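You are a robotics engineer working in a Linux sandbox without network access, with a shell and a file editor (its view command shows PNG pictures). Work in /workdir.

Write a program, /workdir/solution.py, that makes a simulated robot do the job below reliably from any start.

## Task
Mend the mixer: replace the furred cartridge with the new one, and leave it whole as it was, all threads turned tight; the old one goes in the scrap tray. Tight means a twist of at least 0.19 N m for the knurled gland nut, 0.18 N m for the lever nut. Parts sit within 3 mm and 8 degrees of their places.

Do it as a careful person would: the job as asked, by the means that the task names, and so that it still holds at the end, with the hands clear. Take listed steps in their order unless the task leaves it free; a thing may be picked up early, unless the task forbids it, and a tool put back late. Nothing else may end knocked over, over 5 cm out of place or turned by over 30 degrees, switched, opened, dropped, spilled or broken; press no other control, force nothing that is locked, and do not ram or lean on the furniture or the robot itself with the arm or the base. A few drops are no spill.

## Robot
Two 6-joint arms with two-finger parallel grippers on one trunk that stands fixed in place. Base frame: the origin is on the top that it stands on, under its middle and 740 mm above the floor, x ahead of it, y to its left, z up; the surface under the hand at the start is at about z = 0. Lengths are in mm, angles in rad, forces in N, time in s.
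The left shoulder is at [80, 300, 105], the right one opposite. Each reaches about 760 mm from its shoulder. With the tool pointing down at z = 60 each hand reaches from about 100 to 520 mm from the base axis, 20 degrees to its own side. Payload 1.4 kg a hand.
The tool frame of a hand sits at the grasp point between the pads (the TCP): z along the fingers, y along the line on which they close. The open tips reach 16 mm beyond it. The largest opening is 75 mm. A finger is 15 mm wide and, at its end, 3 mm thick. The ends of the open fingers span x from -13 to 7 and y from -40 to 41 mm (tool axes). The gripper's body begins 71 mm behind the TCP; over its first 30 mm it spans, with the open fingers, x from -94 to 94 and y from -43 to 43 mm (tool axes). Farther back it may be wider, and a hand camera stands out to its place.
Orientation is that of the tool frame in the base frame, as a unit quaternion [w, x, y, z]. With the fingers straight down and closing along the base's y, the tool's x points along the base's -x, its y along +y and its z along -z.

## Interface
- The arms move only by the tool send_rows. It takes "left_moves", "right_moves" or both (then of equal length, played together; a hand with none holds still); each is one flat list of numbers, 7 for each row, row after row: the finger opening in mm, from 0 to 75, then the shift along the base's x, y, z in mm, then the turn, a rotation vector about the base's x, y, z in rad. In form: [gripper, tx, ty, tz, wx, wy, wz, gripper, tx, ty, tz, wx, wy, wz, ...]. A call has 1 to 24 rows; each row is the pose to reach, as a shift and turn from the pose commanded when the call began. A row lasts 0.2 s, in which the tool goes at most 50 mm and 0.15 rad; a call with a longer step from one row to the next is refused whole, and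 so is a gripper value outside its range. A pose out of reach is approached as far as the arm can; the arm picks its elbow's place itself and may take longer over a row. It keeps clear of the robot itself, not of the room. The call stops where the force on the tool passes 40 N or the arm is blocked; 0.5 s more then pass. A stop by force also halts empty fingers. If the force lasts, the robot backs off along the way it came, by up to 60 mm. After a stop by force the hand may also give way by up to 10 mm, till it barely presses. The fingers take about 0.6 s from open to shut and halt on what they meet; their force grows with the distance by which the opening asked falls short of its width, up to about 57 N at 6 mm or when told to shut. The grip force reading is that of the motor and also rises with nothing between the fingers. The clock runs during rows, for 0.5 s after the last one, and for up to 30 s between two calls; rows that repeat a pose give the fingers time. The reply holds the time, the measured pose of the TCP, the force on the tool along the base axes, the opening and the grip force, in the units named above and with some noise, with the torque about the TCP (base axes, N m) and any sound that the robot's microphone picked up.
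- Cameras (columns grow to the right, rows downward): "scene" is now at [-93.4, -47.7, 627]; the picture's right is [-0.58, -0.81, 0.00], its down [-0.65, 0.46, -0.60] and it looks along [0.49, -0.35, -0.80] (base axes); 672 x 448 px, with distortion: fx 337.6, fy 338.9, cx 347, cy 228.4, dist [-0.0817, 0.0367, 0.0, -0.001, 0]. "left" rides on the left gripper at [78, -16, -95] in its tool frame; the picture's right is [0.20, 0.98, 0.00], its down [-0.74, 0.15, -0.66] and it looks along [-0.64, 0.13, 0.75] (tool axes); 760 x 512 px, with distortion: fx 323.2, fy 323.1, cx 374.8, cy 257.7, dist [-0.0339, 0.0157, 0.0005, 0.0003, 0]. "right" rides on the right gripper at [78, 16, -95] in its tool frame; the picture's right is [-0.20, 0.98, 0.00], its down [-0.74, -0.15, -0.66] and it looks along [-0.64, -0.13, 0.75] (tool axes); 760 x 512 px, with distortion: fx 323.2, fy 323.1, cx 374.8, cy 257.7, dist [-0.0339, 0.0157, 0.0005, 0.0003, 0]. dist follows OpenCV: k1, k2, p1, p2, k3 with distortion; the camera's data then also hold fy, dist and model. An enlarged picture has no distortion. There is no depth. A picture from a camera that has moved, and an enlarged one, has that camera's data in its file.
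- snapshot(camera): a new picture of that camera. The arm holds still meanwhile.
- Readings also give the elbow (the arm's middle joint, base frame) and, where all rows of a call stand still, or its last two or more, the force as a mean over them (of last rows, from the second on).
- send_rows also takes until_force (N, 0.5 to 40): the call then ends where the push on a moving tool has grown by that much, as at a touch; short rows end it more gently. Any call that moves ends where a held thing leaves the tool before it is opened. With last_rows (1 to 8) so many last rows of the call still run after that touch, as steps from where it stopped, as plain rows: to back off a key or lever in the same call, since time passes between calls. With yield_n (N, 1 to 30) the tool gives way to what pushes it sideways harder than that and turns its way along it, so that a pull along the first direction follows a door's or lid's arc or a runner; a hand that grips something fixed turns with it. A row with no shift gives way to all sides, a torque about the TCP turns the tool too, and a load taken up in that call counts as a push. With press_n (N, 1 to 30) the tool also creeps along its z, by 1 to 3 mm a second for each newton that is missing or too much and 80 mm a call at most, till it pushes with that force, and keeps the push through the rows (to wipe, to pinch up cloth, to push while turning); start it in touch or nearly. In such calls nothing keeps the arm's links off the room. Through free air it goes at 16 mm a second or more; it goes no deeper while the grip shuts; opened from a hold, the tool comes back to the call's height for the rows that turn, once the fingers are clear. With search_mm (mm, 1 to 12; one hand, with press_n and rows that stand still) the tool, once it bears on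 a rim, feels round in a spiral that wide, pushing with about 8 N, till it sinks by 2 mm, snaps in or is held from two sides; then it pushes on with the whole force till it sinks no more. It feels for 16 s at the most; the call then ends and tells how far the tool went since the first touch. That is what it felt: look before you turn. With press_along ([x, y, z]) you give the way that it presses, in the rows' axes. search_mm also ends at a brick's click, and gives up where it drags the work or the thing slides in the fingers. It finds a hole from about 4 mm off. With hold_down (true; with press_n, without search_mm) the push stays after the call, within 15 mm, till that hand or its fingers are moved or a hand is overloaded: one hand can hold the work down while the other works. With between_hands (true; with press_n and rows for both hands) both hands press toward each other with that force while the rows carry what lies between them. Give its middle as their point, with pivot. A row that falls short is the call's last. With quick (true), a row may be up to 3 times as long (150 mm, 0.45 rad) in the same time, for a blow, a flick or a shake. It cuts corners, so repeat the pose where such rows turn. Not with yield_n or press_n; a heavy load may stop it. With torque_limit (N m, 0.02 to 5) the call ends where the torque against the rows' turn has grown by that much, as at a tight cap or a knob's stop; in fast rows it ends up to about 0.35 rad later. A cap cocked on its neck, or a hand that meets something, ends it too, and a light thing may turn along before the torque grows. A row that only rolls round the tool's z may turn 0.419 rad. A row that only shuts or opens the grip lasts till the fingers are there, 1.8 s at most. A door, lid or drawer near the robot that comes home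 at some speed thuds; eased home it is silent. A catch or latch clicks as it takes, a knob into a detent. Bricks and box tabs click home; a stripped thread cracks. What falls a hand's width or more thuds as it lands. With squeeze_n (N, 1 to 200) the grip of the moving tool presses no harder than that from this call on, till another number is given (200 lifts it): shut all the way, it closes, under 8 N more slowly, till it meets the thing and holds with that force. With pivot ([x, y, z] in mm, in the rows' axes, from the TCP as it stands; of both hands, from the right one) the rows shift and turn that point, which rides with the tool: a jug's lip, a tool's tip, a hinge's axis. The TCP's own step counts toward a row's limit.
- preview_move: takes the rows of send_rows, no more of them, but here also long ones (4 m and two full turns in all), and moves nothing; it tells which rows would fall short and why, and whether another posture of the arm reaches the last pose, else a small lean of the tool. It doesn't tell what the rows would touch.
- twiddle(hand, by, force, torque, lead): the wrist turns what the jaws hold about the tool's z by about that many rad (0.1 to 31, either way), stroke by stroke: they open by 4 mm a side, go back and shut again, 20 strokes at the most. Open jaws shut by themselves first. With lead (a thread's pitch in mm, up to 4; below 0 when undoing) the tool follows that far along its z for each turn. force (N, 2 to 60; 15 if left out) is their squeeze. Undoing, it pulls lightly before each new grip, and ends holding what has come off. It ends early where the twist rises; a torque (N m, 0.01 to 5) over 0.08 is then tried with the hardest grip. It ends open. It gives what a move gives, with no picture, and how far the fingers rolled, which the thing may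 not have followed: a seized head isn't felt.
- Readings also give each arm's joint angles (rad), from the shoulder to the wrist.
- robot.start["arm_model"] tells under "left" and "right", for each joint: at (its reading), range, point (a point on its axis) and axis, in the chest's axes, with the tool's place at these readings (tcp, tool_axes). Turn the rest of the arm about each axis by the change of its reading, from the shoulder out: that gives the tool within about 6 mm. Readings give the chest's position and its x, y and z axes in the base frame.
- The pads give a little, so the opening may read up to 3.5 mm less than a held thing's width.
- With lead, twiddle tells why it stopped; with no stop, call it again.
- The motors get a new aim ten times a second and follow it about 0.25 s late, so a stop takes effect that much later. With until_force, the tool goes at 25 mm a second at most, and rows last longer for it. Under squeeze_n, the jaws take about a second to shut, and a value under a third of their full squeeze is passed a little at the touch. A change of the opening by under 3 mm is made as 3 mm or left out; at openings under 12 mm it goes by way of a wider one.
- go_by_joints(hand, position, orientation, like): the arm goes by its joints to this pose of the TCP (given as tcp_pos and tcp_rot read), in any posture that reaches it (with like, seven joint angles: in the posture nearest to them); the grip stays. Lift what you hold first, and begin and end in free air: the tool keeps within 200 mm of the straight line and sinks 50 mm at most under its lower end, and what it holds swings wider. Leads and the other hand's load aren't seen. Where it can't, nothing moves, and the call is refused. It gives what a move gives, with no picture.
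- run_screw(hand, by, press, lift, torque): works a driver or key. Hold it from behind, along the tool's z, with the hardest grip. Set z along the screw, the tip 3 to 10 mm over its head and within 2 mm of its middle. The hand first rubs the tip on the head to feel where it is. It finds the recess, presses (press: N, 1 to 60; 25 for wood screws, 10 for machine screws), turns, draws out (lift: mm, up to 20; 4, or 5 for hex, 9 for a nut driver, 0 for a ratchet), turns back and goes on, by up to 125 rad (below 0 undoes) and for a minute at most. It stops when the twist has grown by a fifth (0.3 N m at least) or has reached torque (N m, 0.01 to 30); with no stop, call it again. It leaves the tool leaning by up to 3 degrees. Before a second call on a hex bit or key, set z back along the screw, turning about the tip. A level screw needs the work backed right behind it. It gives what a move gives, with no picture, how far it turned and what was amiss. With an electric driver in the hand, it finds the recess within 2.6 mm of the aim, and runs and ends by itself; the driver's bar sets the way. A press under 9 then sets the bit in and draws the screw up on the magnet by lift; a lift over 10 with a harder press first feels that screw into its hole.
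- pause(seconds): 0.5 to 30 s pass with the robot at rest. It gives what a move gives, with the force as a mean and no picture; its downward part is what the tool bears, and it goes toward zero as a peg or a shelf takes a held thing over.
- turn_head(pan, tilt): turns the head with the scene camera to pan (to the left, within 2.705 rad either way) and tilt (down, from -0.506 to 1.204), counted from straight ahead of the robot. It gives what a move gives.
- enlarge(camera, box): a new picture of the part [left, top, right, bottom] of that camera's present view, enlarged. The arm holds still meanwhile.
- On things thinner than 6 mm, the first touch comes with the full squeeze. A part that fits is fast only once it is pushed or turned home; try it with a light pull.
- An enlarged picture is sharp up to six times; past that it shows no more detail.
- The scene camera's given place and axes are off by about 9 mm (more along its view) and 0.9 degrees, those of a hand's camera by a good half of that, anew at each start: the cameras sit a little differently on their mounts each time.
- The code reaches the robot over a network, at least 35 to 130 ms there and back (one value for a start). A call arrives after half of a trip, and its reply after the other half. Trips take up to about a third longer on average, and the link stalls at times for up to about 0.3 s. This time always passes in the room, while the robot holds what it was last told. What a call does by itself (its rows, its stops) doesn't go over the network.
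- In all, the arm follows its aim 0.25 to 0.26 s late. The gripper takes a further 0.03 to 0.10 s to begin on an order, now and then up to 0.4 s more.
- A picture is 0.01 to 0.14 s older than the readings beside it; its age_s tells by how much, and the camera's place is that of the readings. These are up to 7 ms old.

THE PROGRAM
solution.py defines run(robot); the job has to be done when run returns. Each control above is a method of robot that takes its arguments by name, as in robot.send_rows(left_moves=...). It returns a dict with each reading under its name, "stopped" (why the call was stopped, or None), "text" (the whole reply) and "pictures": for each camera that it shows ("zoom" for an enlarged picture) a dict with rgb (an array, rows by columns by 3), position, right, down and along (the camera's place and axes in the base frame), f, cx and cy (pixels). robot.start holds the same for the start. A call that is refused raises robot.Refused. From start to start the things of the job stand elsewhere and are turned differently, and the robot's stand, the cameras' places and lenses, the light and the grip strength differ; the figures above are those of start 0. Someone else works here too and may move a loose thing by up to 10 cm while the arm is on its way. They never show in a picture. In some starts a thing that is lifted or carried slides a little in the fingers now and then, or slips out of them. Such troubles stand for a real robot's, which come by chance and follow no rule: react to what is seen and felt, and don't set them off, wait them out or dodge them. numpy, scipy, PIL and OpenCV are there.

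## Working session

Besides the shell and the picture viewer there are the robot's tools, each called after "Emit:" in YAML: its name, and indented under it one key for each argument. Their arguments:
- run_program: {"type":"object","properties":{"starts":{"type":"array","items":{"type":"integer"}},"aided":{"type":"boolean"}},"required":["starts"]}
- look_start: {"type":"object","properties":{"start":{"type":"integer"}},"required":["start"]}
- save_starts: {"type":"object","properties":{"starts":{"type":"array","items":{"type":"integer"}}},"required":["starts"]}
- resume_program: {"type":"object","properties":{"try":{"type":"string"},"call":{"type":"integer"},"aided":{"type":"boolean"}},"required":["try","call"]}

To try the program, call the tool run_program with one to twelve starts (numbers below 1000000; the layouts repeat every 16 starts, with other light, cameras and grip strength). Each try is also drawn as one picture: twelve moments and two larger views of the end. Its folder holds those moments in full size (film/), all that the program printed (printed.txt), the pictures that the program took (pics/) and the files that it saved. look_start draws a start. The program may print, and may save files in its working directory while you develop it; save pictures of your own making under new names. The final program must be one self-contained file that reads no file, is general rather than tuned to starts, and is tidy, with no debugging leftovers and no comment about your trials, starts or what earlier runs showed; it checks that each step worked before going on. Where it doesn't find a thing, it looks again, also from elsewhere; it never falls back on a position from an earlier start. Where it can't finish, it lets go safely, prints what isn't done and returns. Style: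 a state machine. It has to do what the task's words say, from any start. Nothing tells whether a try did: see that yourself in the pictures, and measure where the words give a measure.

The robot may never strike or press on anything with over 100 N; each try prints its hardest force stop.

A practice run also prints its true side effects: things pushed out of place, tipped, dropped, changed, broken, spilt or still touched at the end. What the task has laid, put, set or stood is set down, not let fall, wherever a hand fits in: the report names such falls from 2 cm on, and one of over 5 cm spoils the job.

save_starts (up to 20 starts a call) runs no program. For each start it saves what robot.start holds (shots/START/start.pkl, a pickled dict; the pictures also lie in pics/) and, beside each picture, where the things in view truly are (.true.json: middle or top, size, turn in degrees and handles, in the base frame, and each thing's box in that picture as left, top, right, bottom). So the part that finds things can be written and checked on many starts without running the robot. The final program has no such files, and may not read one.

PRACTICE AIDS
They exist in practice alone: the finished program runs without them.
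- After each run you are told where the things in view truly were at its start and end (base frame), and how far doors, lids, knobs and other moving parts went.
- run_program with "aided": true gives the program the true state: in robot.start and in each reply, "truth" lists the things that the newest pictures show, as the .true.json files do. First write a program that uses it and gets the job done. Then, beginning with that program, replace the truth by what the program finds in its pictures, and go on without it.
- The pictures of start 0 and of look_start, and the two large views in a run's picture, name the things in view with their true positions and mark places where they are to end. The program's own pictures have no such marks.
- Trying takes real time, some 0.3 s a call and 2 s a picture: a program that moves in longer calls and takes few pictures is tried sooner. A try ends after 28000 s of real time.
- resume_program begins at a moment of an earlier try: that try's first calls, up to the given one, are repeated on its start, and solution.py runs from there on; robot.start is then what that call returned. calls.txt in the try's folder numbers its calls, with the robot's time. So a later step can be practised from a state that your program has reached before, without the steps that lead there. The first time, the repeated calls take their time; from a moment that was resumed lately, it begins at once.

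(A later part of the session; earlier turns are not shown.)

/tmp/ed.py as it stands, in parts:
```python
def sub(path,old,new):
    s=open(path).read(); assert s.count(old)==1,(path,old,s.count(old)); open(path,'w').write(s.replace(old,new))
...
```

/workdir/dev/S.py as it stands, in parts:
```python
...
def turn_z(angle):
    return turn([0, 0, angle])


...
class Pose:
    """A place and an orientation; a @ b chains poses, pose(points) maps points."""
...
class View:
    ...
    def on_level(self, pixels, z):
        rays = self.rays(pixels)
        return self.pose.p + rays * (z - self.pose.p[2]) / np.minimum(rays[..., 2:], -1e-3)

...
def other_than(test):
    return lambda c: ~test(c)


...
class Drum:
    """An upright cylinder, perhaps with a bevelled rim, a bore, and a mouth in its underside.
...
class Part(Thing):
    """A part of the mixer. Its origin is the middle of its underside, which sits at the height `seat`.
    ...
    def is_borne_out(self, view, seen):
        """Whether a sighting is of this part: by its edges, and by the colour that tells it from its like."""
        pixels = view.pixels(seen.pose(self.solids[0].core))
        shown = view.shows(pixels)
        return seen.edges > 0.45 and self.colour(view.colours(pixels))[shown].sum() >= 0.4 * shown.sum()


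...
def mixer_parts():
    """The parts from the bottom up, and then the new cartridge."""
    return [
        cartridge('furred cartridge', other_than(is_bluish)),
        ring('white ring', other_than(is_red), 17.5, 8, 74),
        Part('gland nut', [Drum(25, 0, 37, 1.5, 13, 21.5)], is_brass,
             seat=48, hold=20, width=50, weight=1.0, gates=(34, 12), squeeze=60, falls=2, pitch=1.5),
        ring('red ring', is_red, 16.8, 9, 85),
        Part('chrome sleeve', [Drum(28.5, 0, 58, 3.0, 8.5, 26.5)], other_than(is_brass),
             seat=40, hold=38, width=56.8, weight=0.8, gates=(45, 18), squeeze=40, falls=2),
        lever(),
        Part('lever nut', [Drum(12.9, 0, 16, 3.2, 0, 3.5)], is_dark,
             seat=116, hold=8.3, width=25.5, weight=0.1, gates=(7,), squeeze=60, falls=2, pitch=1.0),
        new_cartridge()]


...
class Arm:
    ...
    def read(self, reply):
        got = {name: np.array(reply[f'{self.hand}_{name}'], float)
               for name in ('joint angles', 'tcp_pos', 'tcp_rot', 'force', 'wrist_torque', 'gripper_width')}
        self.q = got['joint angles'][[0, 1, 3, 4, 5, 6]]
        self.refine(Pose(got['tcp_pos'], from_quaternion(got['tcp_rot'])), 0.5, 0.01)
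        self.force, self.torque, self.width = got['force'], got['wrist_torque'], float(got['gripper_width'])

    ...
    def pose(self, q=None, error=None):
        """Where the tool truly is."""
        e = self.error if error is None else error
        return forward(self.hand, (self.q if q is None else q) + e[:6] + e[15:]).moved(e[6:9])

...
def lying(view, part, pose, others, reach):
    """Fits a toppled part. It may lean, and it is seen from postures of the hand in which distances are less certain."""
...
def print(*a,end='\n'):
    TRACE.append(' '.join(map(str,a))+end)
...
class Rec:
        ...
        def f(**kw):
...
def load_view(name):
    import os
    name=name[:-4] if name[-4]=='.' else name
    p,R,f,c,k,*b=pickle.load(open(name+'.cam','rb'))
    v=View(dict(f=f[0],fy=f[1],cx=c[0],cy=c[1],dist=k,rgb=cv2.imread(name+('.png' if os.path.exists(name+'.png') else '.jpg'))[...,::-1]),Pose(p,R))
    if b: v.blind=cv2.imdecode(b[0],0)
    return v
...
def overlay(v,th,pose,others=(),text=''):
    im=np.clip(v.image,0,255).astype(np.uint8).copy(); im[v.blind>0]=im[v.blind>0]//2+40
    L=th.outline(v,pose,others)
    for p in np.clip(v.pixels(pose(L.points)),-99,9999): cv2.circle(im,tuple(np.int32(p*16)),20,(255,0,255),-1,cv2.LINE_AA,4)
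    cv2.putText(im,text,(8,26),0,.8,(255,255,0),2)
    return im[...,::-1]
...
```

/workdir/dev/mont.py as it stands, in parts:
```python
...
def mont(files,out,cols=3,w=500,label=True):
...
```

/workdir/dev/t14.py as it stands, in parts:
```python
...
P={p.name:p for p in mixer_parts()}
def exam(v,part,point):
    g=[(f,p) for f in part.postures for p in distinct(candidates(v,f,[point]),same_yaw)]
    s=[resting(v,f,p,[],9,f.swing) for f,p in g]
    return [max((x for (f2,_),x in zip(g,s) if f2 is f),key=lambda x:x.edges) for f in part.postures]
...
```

```bash
cd /workdir && cat dev/w.py dev/exp_drop.py dev/build.sh dev/t14.py; cat /tmp/ed.py; cat dev/harness.py
```

```text
def wrapm(cls,name,after=None,before=None):
    old=getattr(cls,name)
    def new(s,*a,**k):
        if before: before(s,*a,**k)
        r=old(s,*a,**k)
        if after: after(s,r,*a,**k)
        return r
    new.__name__=name; setattr(cls,name,new)
LAST={}
def _look(a,v,*x,**k):
    LAST['view']=v; LAST['n']=REC[0].n; save_view('v%04d'%REC[0].n,v)
wrapm(Arm,'look',_look)
wrapm(Job,'look_at_scene',lambda j,v,*a,**k: save_view('s%04d'%REC[0].n,v))
def _sight(th,r,view,pose,spread,reaches,others=()): LAST['sight']=(th,r,view,others); LAST.setdefault('all',[]).append((th,r,view,others,pose))
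wrapm(Thing,'sight',_sight)
def shot(tag,th,r,view,others):
    cv2.imwrite('o%04d_%s.jpg'%(LAST['n'],tag),overlay(view,th,r.pose,others,'%d %s %s e%.2f'%(LAST['n'],tag,th.name,r.edges)))
TN={'lever':'mixer lever','red ring':'scald stop ring','gland nut':'knurled gland nut','white ring':'pressure ring'}
def tru(j,part,pose):
    t=REC[0].truth.get(TN.get(part.name,part.name)); m=REC[0].truth.get('_board')
    if not t or m is None: return ''
    c=j.mixer.pose(m.inverse()(t['centre'])); mine=pose(part.corners.min(0)/2+part.corners.max(0)/2)
    return 'TRUE d%s yaw %.1f tilt %s'%(mine-c,deg(wrap(pose.yaw-(np.radians(t['yaw']+90)-m.yaw+j.mixer.pose.yaw),part.period or 1e-6)),t['tilt'])
_standing=standing
def standing(view,th,pose,others,*a,**k):
    r=_standing(view,th,pose,others,*a,**k); LAST['sight']=(th,r,view,others); LAST.setdefault('all',[]).append((th,r,view,others,pose)); return r
_lying=lying
def lying(view,th,pose,others,*a,**k):
    r=_lying(view,th,pose,others,*a,**k); LAST['sight']=(th,r,view,others); return r
_F=Job.find
def find(j,part,*a,**k):
    ok=False
    try: _F(j,part,*a,**k); ok=True
    finally:
        th,s,v,o=LAST['sight']; shot('find',th,s,v,o); P=part.pose if ok else s.pose
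        print('  [%d] find'%REC[0].n,part.name,part.whole.postures.index(part),ok,s.pose.p,'yaw %.1f e%.2f'%(deg(P.yaw),s.edges),tru(j,part,P))
Job.find=find
def _exam(j,r,part,point,st):
    if r: shot('exam',r[0],Sighting(r[1],0),LAST['view'],())
    print('  [%d] examined'%REC[0].n,part.name,point,r and (part.postures.index(r[0]),r[1].p,'yaw %.0f'%deg(r[1].yaw),tru(j,*r)))
wrapm(Job,'examine',_exam)
def _hold0(j,*a,**k): LAST['grip']=j.grip; LAST['all']=[]
def _hold(j,r,*a,**k):
    th,r,v,o,_=max(LAST['all'],key=lambda x:x[1].edges); shot('hold',th,r,v,o); T=j.arm.pose(); ax=turn_z(heading(T)); P=T@j.grip; d=(P@Pose(UP*th.hold)).minus(T@LAST['grip']@Pose(UP*th.hold))
    print('  [%d] hold'%REC[0].n,th.name,'moved',np.r_[d[:3]@ax,d[3:]@ax]*D,'e%.2f w%.1f'%(r.edges,j.arm.width),tru(j,th,P))
wrapm(Job,'check_hold',_hold,_hold0)
def _seat0(j,*a): LAST['all']=[]
def _seat(j,r):
    d={th.name:(th,s,v,o) for th,s,v,o,_ in LAST['all']}
    for i,x in enumerate(d.values()): shot('seat%d'%i,*x)
wrapm(Job,'check_seat',_seat,_seat0)
def _sb0(a,*x,**k): LAST['p']=a.pose()@Pose(PINCH)
wrapm(Arm,'see_board',lambda a,r,*x,**k: print('  [%d] board'%REC[0].n,r,(a.pose()@Pose(PINCH)).minus(LAST['p'])*D),_sb0)
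wrapm(Arm,'see_point',lambda a,r,v,s,p: print('  [%d] point'%REC[0].n,s-p,'err',a.error[:6]*57.3,a.error[6:12]))
def _st0(a,*x,**k): LAST['n0']=REC[0].n
wrapm(Arm,'settle',lambda a,r,goal,*x,**k: print('  [%d] settle'%REC[0].n,REC[0].n-LAST['n0'],(a.pose()@Pose(PINCH)).minus(goal@Pose(PINCH))*D),_st0)
wrapm(Arm,'grip',lambda a,r,o,*x,**k: print('  [%d] grip %.0f -> %.1f'%(REC[0].n,o,a.width),a.pinch(),'F',a.force,'T',a.torque))
def pose_out(P): return None if P is None else (P.p,P.R)
SEEN=collections.Counter()
_TI=Trouble.__init__
def _ti(s,*a):
    _TI(s,*a); SEEN[str(a[0])[:40]]+=1
    if SEEN[str(a[0])[:40]]>3: raise RuntimeError('same trouble again')
    print('TRUTH',{k[:7]:(t['centre'],t['yaw'],t['tilt']) for k,t in REC[0].truth.items() if k[0]!='_'}); say('[%d] TROUBLE'%REC[0].n,str(a[0])[:90],[f.name for f in traceback.extract_stack() if f.name not in('new','run','<module>','_ti','_run_module_as_main','_run_code')][-4:])
Trouble.__init__=_ti
MOST_TROUBLES=6
def run(robot):
    r=Rec(robot); j=Job(r); t=r.truth.get('chrome sleeve')
    if t: r.truth['_board']=Pose(t['centre'][:2]+[0],turn_z(np.radians(t['yaw']+90)))
    for name in STATES:
        def before(j,*a,name=name,**k):
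            LAST['all']=[]
            print('[%d] %.0fs == %s'%(r.n,r.clock,name),j.held and j.held.name or '',[p.name[:3] for p in j.stack][-1:]); flush()
        wrapm(Job,name,None,before)
    j.chores=[getattr(j,c.__name__) for c in j.chores]
    try: j.run()
    except Exception as e:
        say('[%d] %.0fs EXC'%(r.n,r.clock),repr(e),[f.name for f in traceback.extract_tb(e.__traceback__) if f.name!='new'][2:],traceback.extract_tb(e.__traceback__)[-1].lineno); print(traceback.format_exc())
        try: j.arm.look(); j.look_at_scene()
        except Exception: pass
    finally: r.save()
    say('end',TRACE[-1].strip()[:200])
STATES='make_way calibrate survey take_hold undo pull_off park scrap fetch fit tighten finish recover hunt right give_up check_tray'.split()


MOST_TROUBLES=20
DROPPED=set(); FLIPPED=set(); RNG=[None]
def rng():
    if RNG[0] is None: RNG[0]=np.random.default_rng(int(abs(REC[0].start['right_tcp_pos'][0]*1000+REC[0].start['left_tcp_pos'][2]*10)))
    return RNG[0]
def drop(j):
    part=j.held; DROPPED.add(part); place=j.parking_place(part); r=rng()
    for _ in range(30):
        az=j.arm.azimuth(place.p)
        tool=hand_at(place.p+UP*r.uniform(70,110),az+r.choice([-1.8,1.8]),.75) if r.random()<.6 else hand_at(place.p+UP*r.uniform(70,110),az+r.uniform(-1.2,1.2),-.95)
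        if j.room.clearance(j.arm,[tool],75,load=j.load())>15: break
    else: return
    j.travel(tool); j.arm.grip(75); j.arm.bear(rows=3); j.arm.grip(0)
    raise Trouble('INJECTED drop of '+part.name)
_park=Job.park
def park(j):
    if j.held.whole is j.held and j.held not in DROPPED and (j.held.name[-4:]!='ring' or rng().random()<.3) and (j.held.name!='lever' or rng().random()<0): drop(j)
    DROPPED.add(j.held)
    return _park(j)
Job.park=park
_fit=Job.fit
def fit(j):
    if j.held not in DROPPED: drop(j)
    say('STOP'); return None
Job.fit=fit
_right=Job.right
def right(j):
    f=j.toppled()
    if f.period and len(f.whole.postures)==3 and f.whole not in FLIPPED and rng().random()<.4:
        P=f.pose@Pose(f.corners.mean(0)*[2,0,0],turn_z(np.pi)); keep=f.pose; f.pose=P
        g=j.righting_grasp(f)
        if g:
            FLIPPED.add(f.whole); say('INJECTED flip',f.name)
            f.pose=keep; j.fumbled=True
            j.pick_up(f,g); j.grip=j.grip@Pose(f.corners.mean(0)*[2,0,0],turn_z(np.pi))
            j.held,j.grip=f.righted,j.grip@f.frame
            return j.decide
        f.pose=keep
    return _right(j)
Job.right=right
#!/bin/sh
# usage: [STATE=file BASE=n] build.sh files...
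cd /workdir; cat src/[a-y]_*.py dev/harness.py > dev/S.py; cat dev/S.py "$@" > solution.py
if [ -n "$STATE" ]; then echo "STATE='$(base64 -w0 $STATE)'" >> solution.py; else echo "STATE=None" >> solution.py; fi
echo "BASE=${BASE:-0}" >> solution.py
import sys; sys.path.insert(0,'dev')
from S import *
import builtins,glob,re,os; print=builtins.print
P={p.name:p for p in mixer_parts()}
def exam(v,part,point):
    g=[(f,p) for f in part.postures for p in distinct(candidates(v,f,[point]),same_yaw)]
    s=[resting(v,f,p,[],9,f.swing) for f,p in g]
    return [max((x for (f2,_),x in zip(g,s) if f2 is f),key=lambda x:x.edges) for f in part.postures]
if __name__=='__main__':
  rng=np.random.default_rng(0); res={}
  for run in sorted(glob.glob('runs/028_*')):
    done=set()
    for l in open(run+'/trace.txt'):
        m=re.search(r'\[(\d+)\] find (.*?) True \[(.*?)\] yaw (\S+) e(\S+)',l)
        if not m: continue
        n,name,p,yaw,e=m.groups()
        if name in done or name=='lever' or len(res.get(name,[]))>=7: continue
        done.add(name); t=time.time()
        r=exam(load_view(run+'/v%04d'%int(n)),P[name],np.array(p.split(),float)*[1,1,0]+rng.normal(0,5,3)*[1,1,0])
        res.setdefault(name,[]).append([x.edges for x in r]+[time.time()-t])
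  for k,r in res.items(): print(k,np.array(r).T)
  for run,n,p in [('128',82,(410,-112)),('128',84,(410,-112)),('128',169,(410,-112)),('128',171,(410,-112)),('132',109,(416,-76)),('132',111,(416,-76)),('132',136,(266,-13)),('132',138,(266,-13)),('132',176,(254,16))]:
    if os.path.exists('runs/029_start%s/v%04d.cam'%(run,n)):
        r=exam(load_view('runs/029_start%s/v%04d'%(run,n)),P['lever nut'],vec(*p,0)); print(run,n,np.array([x.edges for x in r]),'yaw %.2f'%r[1].pose.yaw)
def sub(path,old,new):
    s=open(path).read(); assert s.count(old)==1,(path,old,s.count(old)); open(path,'w').write(s.replace(old,new))
def between(path,a,b,new):
    s=open(path).read(); i=s.index(a); j=s.index(b,i) if b else len(s); open(path,'w').write(s[:i]+new+s[j:])
A,B,C,Dd,E,F,G,H,I,J=['src/%s.py'%n for n in 'a_geom b_vision c_things d_arm e_room f_sight g_bench h_watch i_hands j_job'.split()]


import pickle, base64, time, builtins, traceback, sys
np.set_printoptions(precision=2, suppress=True, linewidth=200)
TRACE=[]; REC=[None]
def print(*a,end='\n'):
    TRACE.append(' '.join(map(str,a))+end)
def say(*a):
    print(*a); builtins.print(*a)
def flush(): open('trace.txt','w').write(''.join(TRACE))
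class Rec:
    def __init__(s, robot, n=0): s.r=robot; s.Refused=robot.Refused; s.start=robot.start; s.n=n; s.log=[]; s.truth={}; s.keep('start',{},robot.start); REC[0]=s
    def keep(s,name,kw,r):
        d={k:v for k,v in r.items() if k!='pictures'}
        d['pictures']={k:{a:b for a,b in v.items() if a!='rgb'} for k,v in r.get('pictures',{}).items()}
        s.clock=r.get('clock',getattr(s,'clock',0)); s.last=r
        t=r.get('truth')
        if t: s.truth.update({x['name']:x for x in (t['things'] if isinstance(t,dict) else t) if 'centre' in x})
        f=sys._getframe(2); st=[]
        while f and len(st)<9: st.append(f.f_code.co_name); f=f.f_back
        s.log.append((s.n,name,kw,d,st))
    def __getattr__(s,name):
        if name.startswith('__'): raise AttributeError(name)
        def f(**kw):
            s.n+=1
            try: r=getattr(s.r,name)(**kw)
            except s.Refused as e: say('   [%d] refused'%s.n,name,e); raise
            s.keep(name,kw,r)
            x=[l for l in r['text'].split('\n') if l and not l.startswith(('clock','left_','right_','chest','head')) and 'joints allow' not in l and 'stops so far' not in l and not l.startswith('truth')]
            if name=='send_rows':
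                if x or r['stopped']: say('   [%d]'%s.n,str(r['stopped'] or x)[:200])
            elif name not in('snapshot','enlarge'): print('   [%d]'%s.n,name,r['stopped'],str(x)[:200])
            return r
        return f
    def save(s): pickle.dump(s.log,open('log.pkl','wb')); flush()
def save_view(name,view):
    cv2.imwrite(name+'.jpg',np.clip(view.image,0,255).astype(np.uint8)[...,::-1],[cv2.IMWRITE_JPEG_QUALITY,97,cv2.IMWRITE_JPEG_SAMPLING_FACTOR,cv2.IMWRITE_JPEG_SAMPLING_FACTOR_444])
    pickle.dump((view.pose.p,view.pose.R,view.focal,view.centre,view.lens,cv2.imencode('.png',view.blind)[1]),open(name+'.cam','wb'))
def load_view(name):
    import os
    name=name[:-4] if name[-4]=='.' else name
    p,R,f,c,k,*b=pickle.load(open(name+'.cam','rb'))
    v=View(dict(f=f[0],fy=f[1],cx=c[0],cy=c[1],dist=k,rgb=cv2.imread(name+('.png' if os.path.exists(name+'.png') else '.jpg'))[...,::-1]),Pose(p,R))
    if b: v.blind=cv2.imdecode(b[0],0)
    return v
def deg(x): return np.degrees(x)
def overlay(v,th,pose,others=(),text=''):
    im=np.clip(v.image,0,255).astype(np.uint8).copy(); im[v.blind>0]=im[v.blind>0]//2+40
    L=th.outline(v,pose,others)
    for p in np.clip(v.pixels(pose(L.points)),-99,9999): cv2.circle(im,tuple(np.int32(p*16)),20,(255,0,255),-1,cv2.LINE_AA,4)
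    cv2.putText(im,text,(8,26),0,.8,(255,255,0),2)
    return im[...,::-1]
D=np.array([1,1,1,57.3,57.3,57.3])
```

```bash
cd /workdir && cat dev/mont.py; cat dev/t13.py; python3 dev/mont.py /tmp/m.jpg 3 600 runs/029_start132/v0109.jpg runs/029_start132/v0111.jpg runs/029_start132/v0116.jpg runs/029_start128/v0082.jpg runs/029_start128/v0169.jpg runs/029_start128/v0171.jpg
```

```text
import cv2,numpy as np,sys,glob
def mont(files,out,cols=3,w=500,label=True):
    ims=[]
    for f in files:
        im=cv2.imread(f) if isinstance(f,str) else f
        im=cv2.resize(im,(w,int(w*512/760)),interpolation=cv2.INTER_AREA)
        if label and isinstance(f,str): cv2.putText(im,f.split('/')[-1][:-4],(4,16),0,0.55,(0,255,255),1,cv2.LINE_AA)
        ims.append(im)
    while len(ims)%cols: ims.append(ims[0]*0)
    cv2.imwrite(out,np.vstack([np.hstack(ims[i:i+cols]) for i in range(0,len(ims),cols)]))
if __name__=='__main__':
    mont(sys.argv[4:],sys.argv[1],int(sys.argv[2]),int(sys.argv[3]))
import sys; sys.path.insert(0,'dev')
from S import *
import builtins,glob,re,os; print=builtins.print
from mont import mont
nut=mixer_parts()[6]; f=nut.postures[1]
cases=[('029_start128',n,(410,-112),2.1) for n in (82,84,169,171,174,184)]+[('029_start132',n,(253,-12),2.7) for n in (455,)]+[('029_start132',n,(253,17),2.7) for n in (176,179)]
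ims=[]
for run,n,p,yaw in cases:
    v=load_view('runs/%s/v%04d'%(run,n)); best=None
    for dy in (-.3,0,.3):
      for lean in (-.1,0,.1):
        P=Pose([*p,0],turn_z(yaw+dy)); P=P.swung(P.R[:,1]*lean,P(UP*f.hold))
        s=f.sweep(v,[P],square_of_shifts(9,1.2))[0]
        r=f.sight(v,s,doubt((2,2,2),(.01,.1),.15,P.R),(3,2,1.2,.8,.7))
        if not best or r.edges>best.edges: best=r
    print(n,best.pose.p,'yaw %.2f lean %.2f e %.2f'%(best.pose.yaw,-best.pose.R[2,0],best.edges))
    ims.append(overlay(v,f,best.pose,text='%d %.2f'%(n,best.edges)))
mont(ims,'/tmp/m.jpg',3,600)
```

View /tmp/m.jpg

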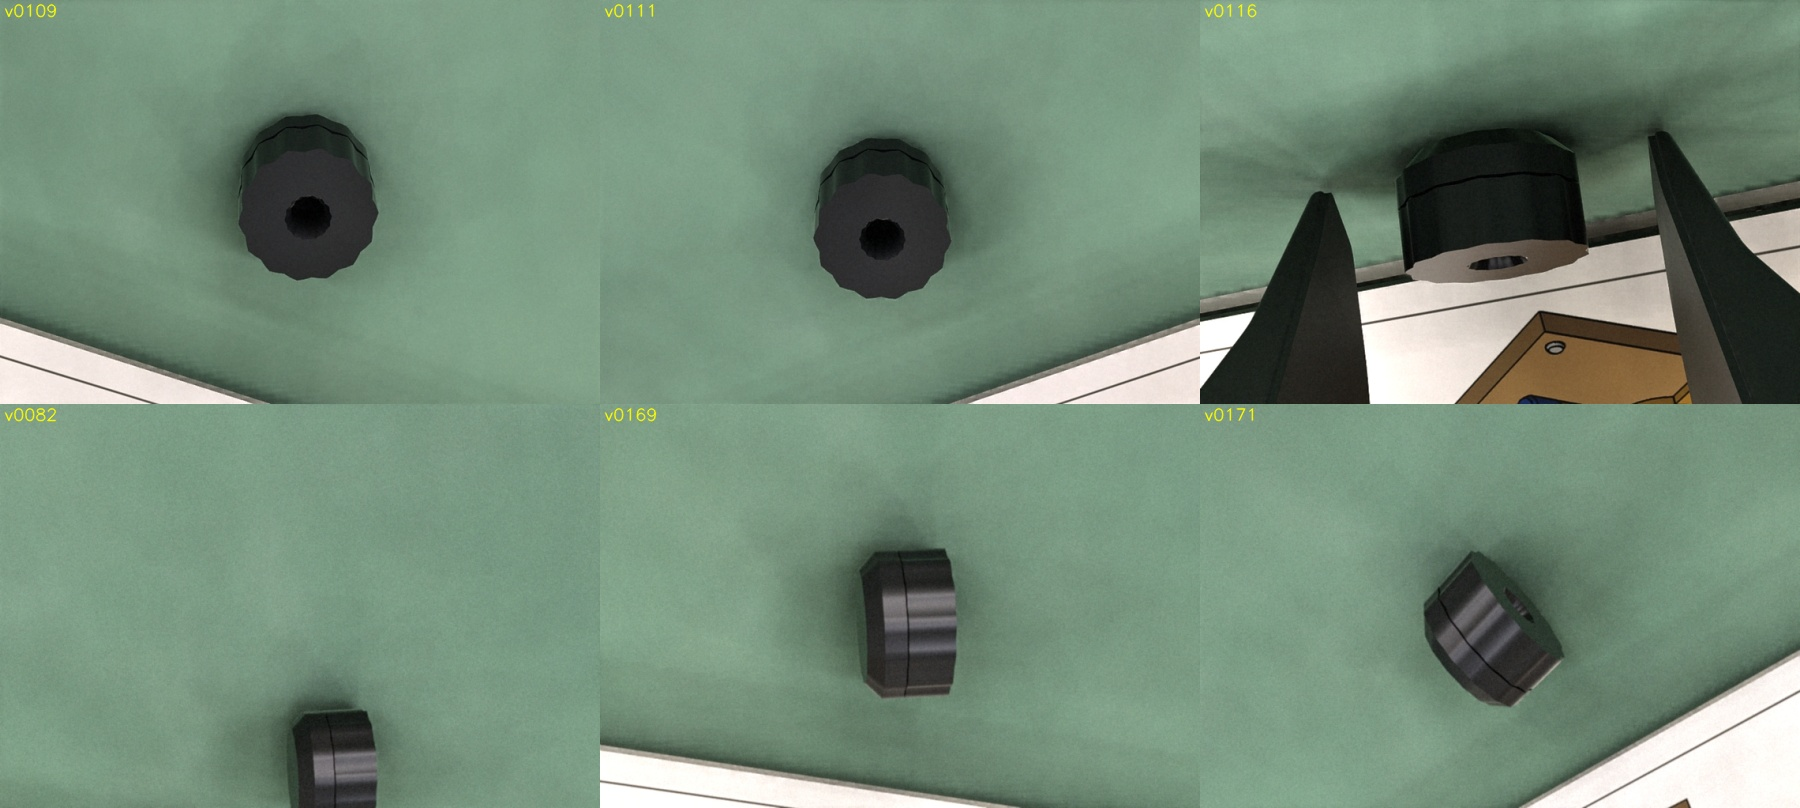

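```bash
cd /workdir && python3 - <<'E'
exec(open('/tmp/ed.py').read())
sub(C,"Drum(12.9, 0, 16, 3.2, 0, 3.5)","Drum(12.9, 0, 16, 3.2, 0, 4.2)")
E
cat src/[a-y]_*.py dev/harness.py > dev/S.py; time python3 dev/t14.py; python3 dev/mont.py /tmp/m.jpg 3 600 runs/028_start118/v0580.jpg runs/028_start118/v0592.jpg runs/028_start118/v0597.jpg runs/028_start120/v0297.jpg runs/028_start120/v0302.jpg runs/028_start120/v0309.jpg
```

```text
new cartridge [[0.8  0.71 0.73 0.79 0.79 0.77 0.73]
 [0.18 0.23 0.28 0.28 0.19 0.26 0.22]
 [3.78 4.25 3.51 3.75 3.77 3.57 3.82]]
white ring [[0.96 0.94 0.89 0.93 0.5  0.94 0.97]
 [0.34 0.33 0.34 0.32 0.34 0.34 0.43]
 [2.93 2.79 2.8  2.7  2.83 2.89 2.86]]
gland nut [[0.68 0.72 0.71 0.6  0.7  0.67 0.75]
 [0.33 0.27 0.32 0.26 0.33 0.34 0.38]
 [0.57 0.42 0.59 0.58 0.48 0.53 0.62]
 [3.8  3.53 3.3  3.49 3.43 3.66 3.58]]
red ring [[0.71 0.75 0.79 0.84 0.78 0.81 0.78]
 [0.33 0.43 0.36 0.35 0.28 0.36 0.43]
 [2.95 2.77 2.73 2.71 2.99 2.84 2.81]]
chrome sleeve [[0.75 0.83 0.84 0.82 0.81 0.83 0.8 ]
 [0.32 0.4  0.39 0.36 0.37 0.32 0.29]
 [0.41 0.42 0.61 0.3  0.36 0.29 0.34]
 [4.93 3.97 4.36 4.04 4.39 4.45 4.28]]
lever nut [[0.79 0.81 0.73 0.71 0.86 0.81 0.75]
 [0.48 0.47 0.44 0.45 0.45 0.5  0.42]
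 [0.59 0.6  0.57 0.6  0.6  0.44 0.55]
 [2.02 1.76 1.76 1.94 2.09 1.69 1.63]]
128 82 [0.36 0.71 0.36] yaw -1.20
128 84 [0.29 0.73 0.39] yaw 1.84
128 169 [0.31 0.6  0.26] yaw -1.24
128 171 [0.38 0.9  0.37] yaw 1.84
132 109 [0.56 0.45 0.86] yaw -1.31
132 111 [0.56 0.46 0.85] yaw -2.16
132 136 [0.25 0.82 0.29] yaw 2.52
132 138 [0.32 0.79 0.22] yaw 2.54
132 176 [0.34 0.9  0.2 ] yaw 2.47
real	2m27.962s
user	2m28.760s
sys	0m4.089s
```

View /tmp/m.jpg

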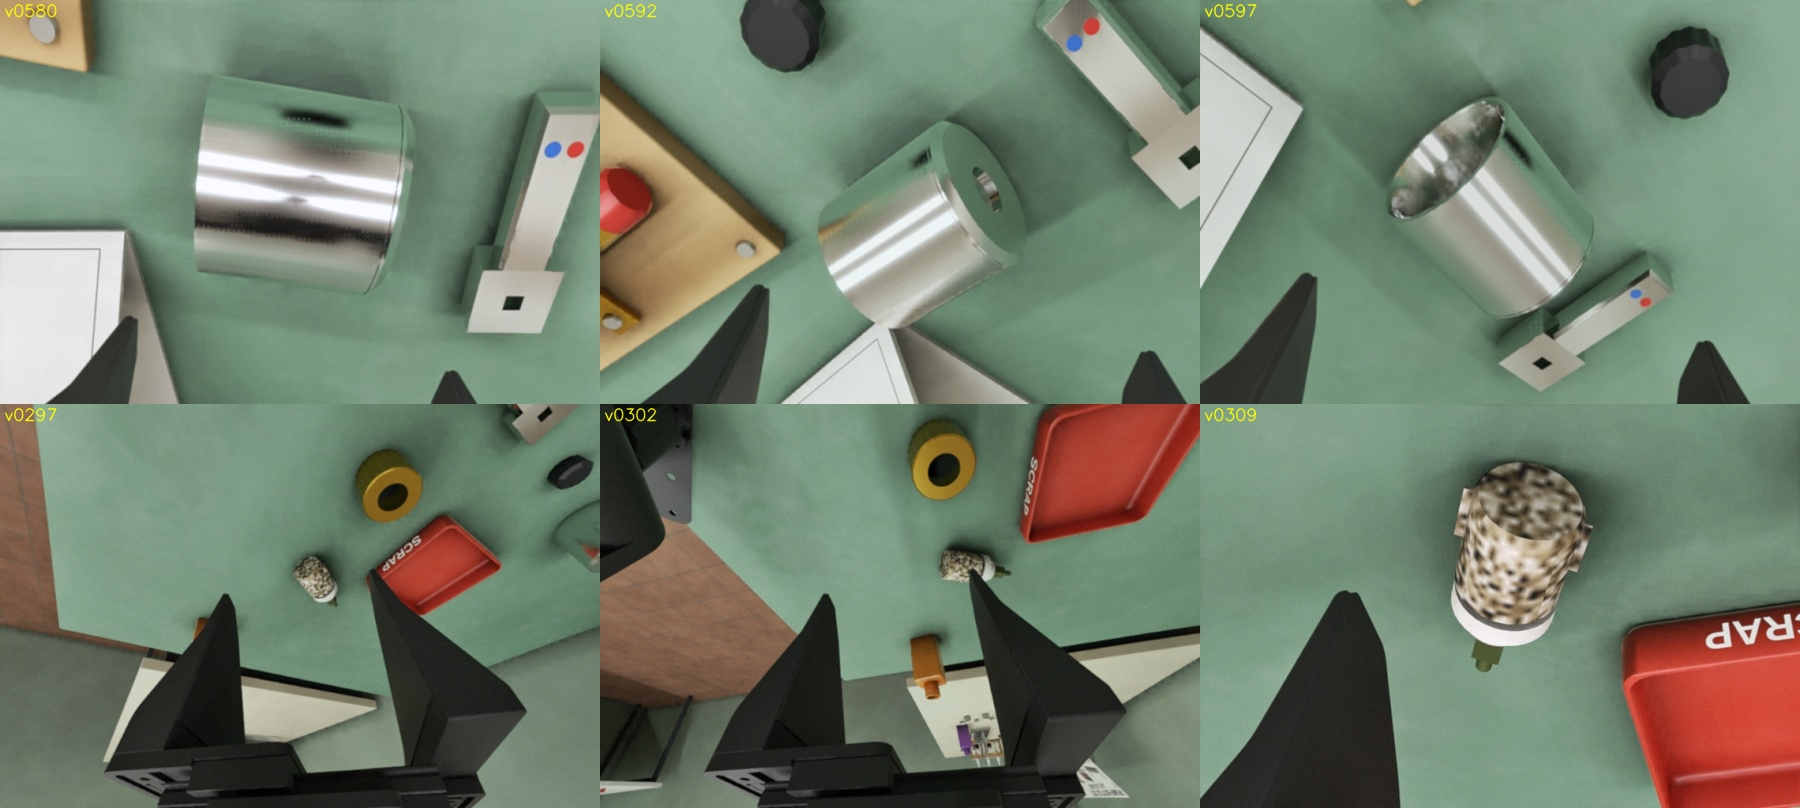

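```bash
cd /workdir && cat > dev/t15.py <<'E'
import sys; sys.path.insert(0,'dev')
from t14 import *
from mont import mont
ims=[]
for run,n,name,px in [('028_start118',580,'chrome sleeve',(300,190)),('028_start118',592,'chrome sleeve',(320,230)),('028_start118',597,'chrome sleeve',(290,205)),('028_start120',309,'furred cartridge',(318,150)),('028_start120',297,'furred cartridge',(315,175)),('028_start120',302,'furred cartridge',(370,162))]:
    v=load_view('runs/%s/v%04d'%(run,n)); part=P[name]
    pt=v.on_level(np.array(px)*760/600,part.width/2)*[1,1,0]
    r=exam(v,part,pt); k=int(np.argmax([x.edges for x in r])); f=part.postures[k]
    print(n,np.array([x.edges for x in r]),r[k].pose.p,r[k].pose.yaw,f.is_borne_out(v,r[k]))
    ims.append(overlay(v,f,r[k].pose))
mont(ims,'/tmp/m.jpg',3,600)
E
python3 dev/t15.py
```

```text
580 [0.19 0.76 0.22] [427.35 293.89  -0.7 ] -1.5514882761918278 True
592 [0.19 0.8  0.16] [426.57 296.09  -1.69] -1.5473119255161132 True
597 [0.16 0.44 0.16] [428.01 294.2   -0.97] -1.562451649128907 False
309 [0.24 0.38] [ 392.72 -294.62    5.96] -2.7672301503123173 False
297 [0.35 0.55] [ 399.73 -287.2    -0.18] -2.7971786565286307 True
302 [0.19 0.65] [ 408.1  -287.41   -5.38] -2.7867598590288623 True
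```

View /tmp/m.jpg

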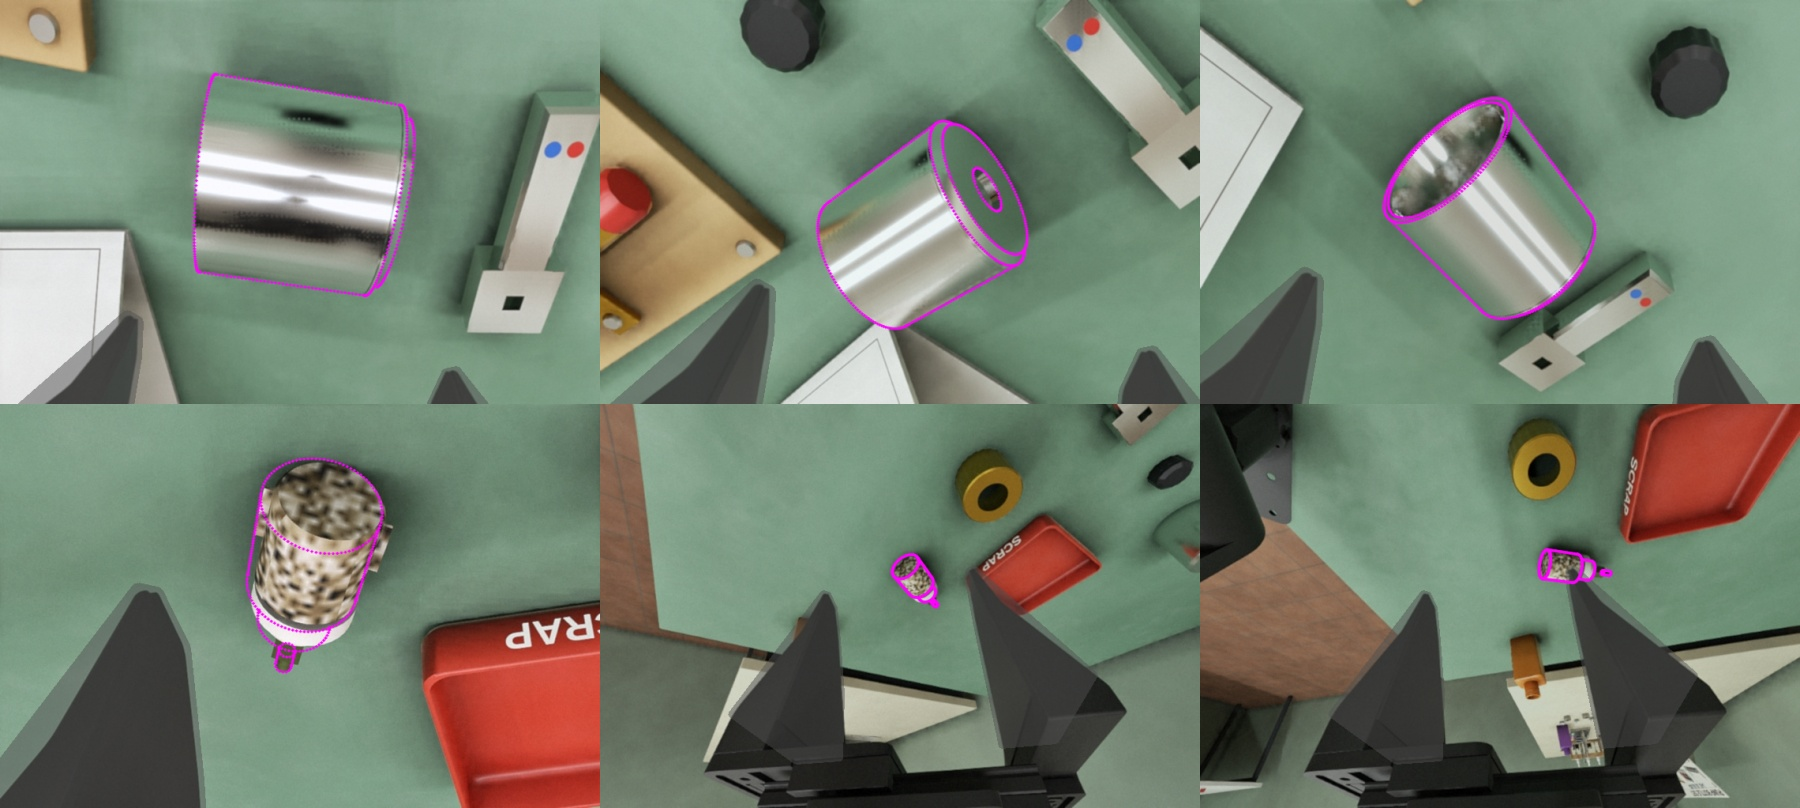

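```bash
cd /workdir && cat > dev/t16.py <<'E'
import sys; sys.path.insert(0,'dev')
from t14 import *
v=load_view('runs/028_start118/v0597')
for m in (0,25.5,26,26.5,27,27.5):
    part=Part('chrome sleeve', [Drum(28.5, 0, 58, 3.0, 8.5, m)], other_than(is_brass),seat=40, hold=38, width=56.8, weight=0.8, gates=(45, 18), squeeze=40, falls=2)
    r=lying(v,part.postures[1],Pose([427,295,0],turn_z(-1.55)),[],9); print(m,r.edges,r.pose.p)
E
python3 dev/t16.py; cat dev/mock.py | head -70
```

```text
0 0.6096866096866097 [427.38 293.8    0.01]
25.5 0.5072164948453608 [427.42 293.83  -0.08]
26 0.4053497942386831 [428.79 294.24  -1.74]
26.5 0.41922290388548056 [428.6  294.21  -1.47]
27 0.4746450304259635 [427.75 293.96  -0.56]
27.5 0.5272727272727272 [427.61 293.93  -0.37]
import sys; sys.path.insert(0,'dev')
import S
from S import *
import json,traceback,builtins
from builtins import print
def go(i,verbose=False,draw=None):
    st=pickle.load(open('shots/%d/start.pkl'%i,'rb')); tr={}
    for c in ('left','right','scene'): tr.update({t['name']:t for t in json.load(open('shots/%d/pics/000_%s.true.json'%(i,c)))['things'] if 'centre' in t})
    class R:
        start=st; Refused=KeyError
        def snapshot(s,camera): return {'pictures':{camera:st['pictures'][camera]}}
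        def enlarge(s,camera,box): return {'pictures':{'zoom':st['pictures'][camera]}}
    j=Job(R()); log=[]; out=[]
    def follow(a,path,*x,**k): a.q=path[-1]; a.width=a.opening if not j.held else j.held.width; log.append(len(path))
    Arm.follow=follow
    def settle(a,g,*x,**k): a.q=a.reach(g)
    Arm.settle=settle; Arm.bear=lambda *a,**k:None
    def grip(a,o,s=None): a.opening=o; a.width=o; return o
    Arm.grip=grip; Arm.see_fingers=lambda a:True; Arm.see_board=lambda *a:True
    Job.see_board=lambda *a:True; Job.check_hold=lambda s:True; Job.check_seat=lambda s:s.chore_done(); Job.see_tray=lambda s:True; Job.is_crowded=lambda *a:False; Job.tray_is_filled=lambda s:s.find_tray(); S.standing=lambda v,t,p,*a:Sighting(p,0); Job.find=lambda *a,**k:True; Job.search=lambda *a:True; Job.find_on_mixer=lambda *a:False; Job.tray_is_filled=lambda s:s.find_tray() and (s.chores and True)
    def close_on(s,part):
        s.arm.width=part.width; s.arm.opening=0; s.grip=s.arm.pose().inverse()@part.pose
        t=s.arm.pose(); y=heading(t); d='%s(%.1f %.1f)'%(part.name[:3],wrap(y-s.arm.azimuth(t.p)),-np.arcsin(t.R[:2,2]@turn_z(y)[:2,0]))
        if sys._getframe(1).f_code.co_name!='regrip': out.append(d)
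    Job.close_on=close_on
    def tighten(s):
        n=s.stack[-1]; n.tight=True; m,p=s.choose_grasp(n); s.let_go(n); s.swing(n,m,p); s.let_go(n); s.back_off(n); return s.decide
    Job.tighten=tighten
    def tp(n): t=tr[n]; return Pose(t['centre'][:2]+[0],turn_z(np.radians(t['yaw']+90)))
    survey=SURVEY
    def spot(s,views,thing,*a,**k):
        n={'bottle':'body wash bottle'}.get(thing.name,thing.name)
        if thing is s.leaflet: thing.pose=tp(n)@Pose([-96.5,0,0])
        elif n in tr: thing.pose=tp(n)
        return True
    Job.spot=spot
    def sv(s):
        r=survey(s); cells=s.cells
        ok=np.min([t.distance(cells+8*UP) for t in s.room.standing([s.room.table])],0)
        ok=np.minimum(ok,np.maximum(60-s.leaflet.pose.inverse()(cells)[...,0],0)); ok=np.minimum(ok,(cells@s.mixer.pose.R[:,0])+(150 if abs(s.mixer.pose.yaw)>.4 else 120))
        for h in SIDE: ok=np.minimum(ok,Box((-40,40),(-104,104),(-9,9)).distance(cells-arm_base(h)))
        s.free=ok; return r
    Job.survey=sv
    done=set(); rng=np.random.default_rng(i+TOPPLE*100)
    def sd(s,place):
        part=s.held; SD(s,place); out.append('->(%d,%d)'%tuple(place.p[:2]))
        if TOPPLE and len(part.postures)>1 and part.whole is part and part not in done and part is not s.old:
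            done.add(part); f=part.postures[rng.integers(1,len(part.postures))]
            for _ in range(100):
                P=Pose(part.pose.p+rng.normal(0,35,3)*[1,1,0],turn_z(rng.uniform(0,7)))
                if min(t.distance(P(f.corners)).min() for t in s.room.standing([part,s.room.table]))>5: break
            f.put_at(P); out.append('\n   TOPPLE%d r%d'%(part.postures.index(f),apart(P.p,arm_base(s.arm.hand))))
    Job.set_down=sd
    def arc(s,*a):
        r=ARC(s,*a)
        if sys._getframe(1).f_code.co_name=='undo': out.append('arc%.1f'%(r[1]-r[0]))
        return r
    Job.arc=arc
    S.print=lambda *a,**k:None
    t=time.time()
    j.chores=[getattr(j,n) for n in ('find_mixer','make_way','calibrate','survey')]; state=j.decide
    try:
        while state: state=state()
    except Trouble as e:
        out.append('TROUBLE %s %s'%(e,[f.name for f in traceback.extract_tb(e.__traceback__)][1:]))
        f=j.toppled()
        if f: out.append('\n    at %s yaw %.1f near %s'%(f.pose.p,f.pose.yaw,[(t.name,int(t.distance(f.pose(f.corners)).min())) for t in j.room.standing([f,j.room.table]) if t.distance(f.pose(f.corners)).min()<60]))
    print(i,j.arm.hand,'%.1fs'%(time.time()-t),' '.join(out))
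    return j
import os; TOPPLE=int(os.environ.get('TOPPLE',0))
```

```bash
cd /workdir && python3 - <<'E'
exec(open('/tmp/ed.py').read())
sub(C,"Drum(28.5, 0, 58, 3.0, 8.5, 26.5)","Drum(28.5, 0, 58, 3.0, 8.5, 27.5)")
E
cat src/[a-y]_*.py dev/harness.py > dev/S.py; time python3 dev/mock.py 0 1 2 3 4 10 13 2>&1 | cut -c1-420
```

```text
0 right 3.6s lev(-0.0 -0.2) arc3.6 ->(384,-120) lev(-0.8 -0.2) ->(151,91) chr(-0.0 -0.2) ->(396,-192) red(-0.0 -0.2) ->(372,-60) gla(-0.0 -0.2) arc3.8 ->(252,84) whi(-0.0 -0.2) ->(360,-432) fur(-0.0 -0.2) ->(318,-307) new(0.2 -0.2) whi(-0.0 -0.2) gla(-0.0 -0.2) red(-1.4 -0.2) chr(-0.0 -0.2) lev(-0.0 -0.2) lev(0.2 -0.2)
1 left 4.7s lev(-0.0 -0.2) arc3.2 ->(240,96) lev(0.5 -0.2) ->(404,339) chr(-0.0 -0.2) ->(156,48) red(-0.0 -0.2) ->(360,276) gla(-0.0 -0.2) arc3.8 ->(432,276) whi(-0.0 -0.2) ->(264,144) fur(-0.0 -0.8) ->(330,-190) new(0.2 -0.2) whi(1.0 -0.2) gla(-1.0 -0.2) red(-1.2 -0.2) chr(-0.0 -0.2) lev(-0.0 -0.2) lev(-0.8 -0.1)
2 right 4.5s lev(-0.0 -0.3) arc2.2 ->(144,-36) lev(-0.4 -0.2) ->(249,-83) chr(-0.0 -0.3) ->(324,-24) red(-0.0 -0.2) ->(192,-60) gla(-0.0 -0.3) arc3.6 ->(324,-264) whi(-0.0 -0.2) ->(120,24) fur(-0.0 -0.2) ->(403,-148) new(-0.0 -0.3) whi(-0.0 -0.2) gla(-0.0 -0.2) red(-1.0 -0.2) chr(0.0 -0.3) lev(0.0 -0.3) lev(-0.0 -0.3)
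3 right 3.5s lev(0.0 -0.2) arc3.6 ->(168,-60) lev(-0.6 -0.2) ->(190,91) chr(0.0 -0.2) ->(264,36) red(0.0 -0.2) ->(408,-108) gla(0.0 -0.2) arc3.8 ->(180,-132) whi(0.0 -0.2) ->(396,-252) fur(0.0 -0.2) ->(376,-364) new(-0.0 -0.2) whi(0.4 -0.2) gla(-0.2 -0.2) red(-1.0 -0.2) chr(-0.0 -0.2) lev(-0.0 -0.2) lev(-0.0 -0.2)
4 right 3.0s lev(0.0 -0.2) arc3.4 ->(384,-108) lev(-0.5 -0.2) ->(255,52) chr(-0.0 -0.2) ->(336,-360) red(0.0 -0.2) ->(144,-36) gla(-0.0 -0.2) arc4.0 ->(300,-24) whi(-0.0 -0.2) ->(156,60) fur(-0.0 -0.2) ->(230,-490) new(-0.0 -0.2) whi(-0.0 -0.2) gla(0.0 -0.2) red(-0.0 -0.2) chr(-0.0 -0.2) lev(-0.0 -0.2) lev(-0.4 -0.2)
10 right 3.7s lev(-0.0 -0.2) arc3.6 ->(132,-48) lev(-0.7 -0.2) ->(177,91) chr(-0.0 -0.2) ->(372,-108) red(-0.0 -0.2) ->(252,36) gla(-0.0 -0.2) arc3.8 ->(384,-348) whi(-0.0 -0.2) ->(360,-204) fur(-0.0 -0.2) ->(230,-440) new(0.0 -0.2) whi(-0.4 -0.1) gla(-0.0 -0.2) red(0.0 -0.2) chr(0.4 -0.2) lev(-0.0 -0.2) lev(-0.0 -0.2)
13 right 3.8s lev(-0.0 -0.2) arc3.6 ->(312,-24) lev(-0.4 -0.2) ->(192,18) chr(-0.0 -0.2) ->(420,-156) red(-0.0 -0.2) ->(408,-252) gla(-0.0 -0.2) arc3.8 ->(252,-48) whi(-0.0 -0.2) ->(180,-120) fur(-0.0 -0.2) ->(280,-490) new(-0.0 -0.2) whi(0.2 -0.2) gla(-0.0 -0.2) red(0.2 -0.3) chr(-0.4 -0.2) lev(-0.0 -0.2) lev(0.0 -0.2)
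real	0m27.268s
user	0m26.955s
sys	0m0.466s
```

```bash
cd /workdir && cp -r src dev/src_v5a && dev/build.sh dev/w.py dev/exp_drop.py && python3 -c "import ast;ast.parse(open('solution.py').read())"
```

```text
(no output)
```

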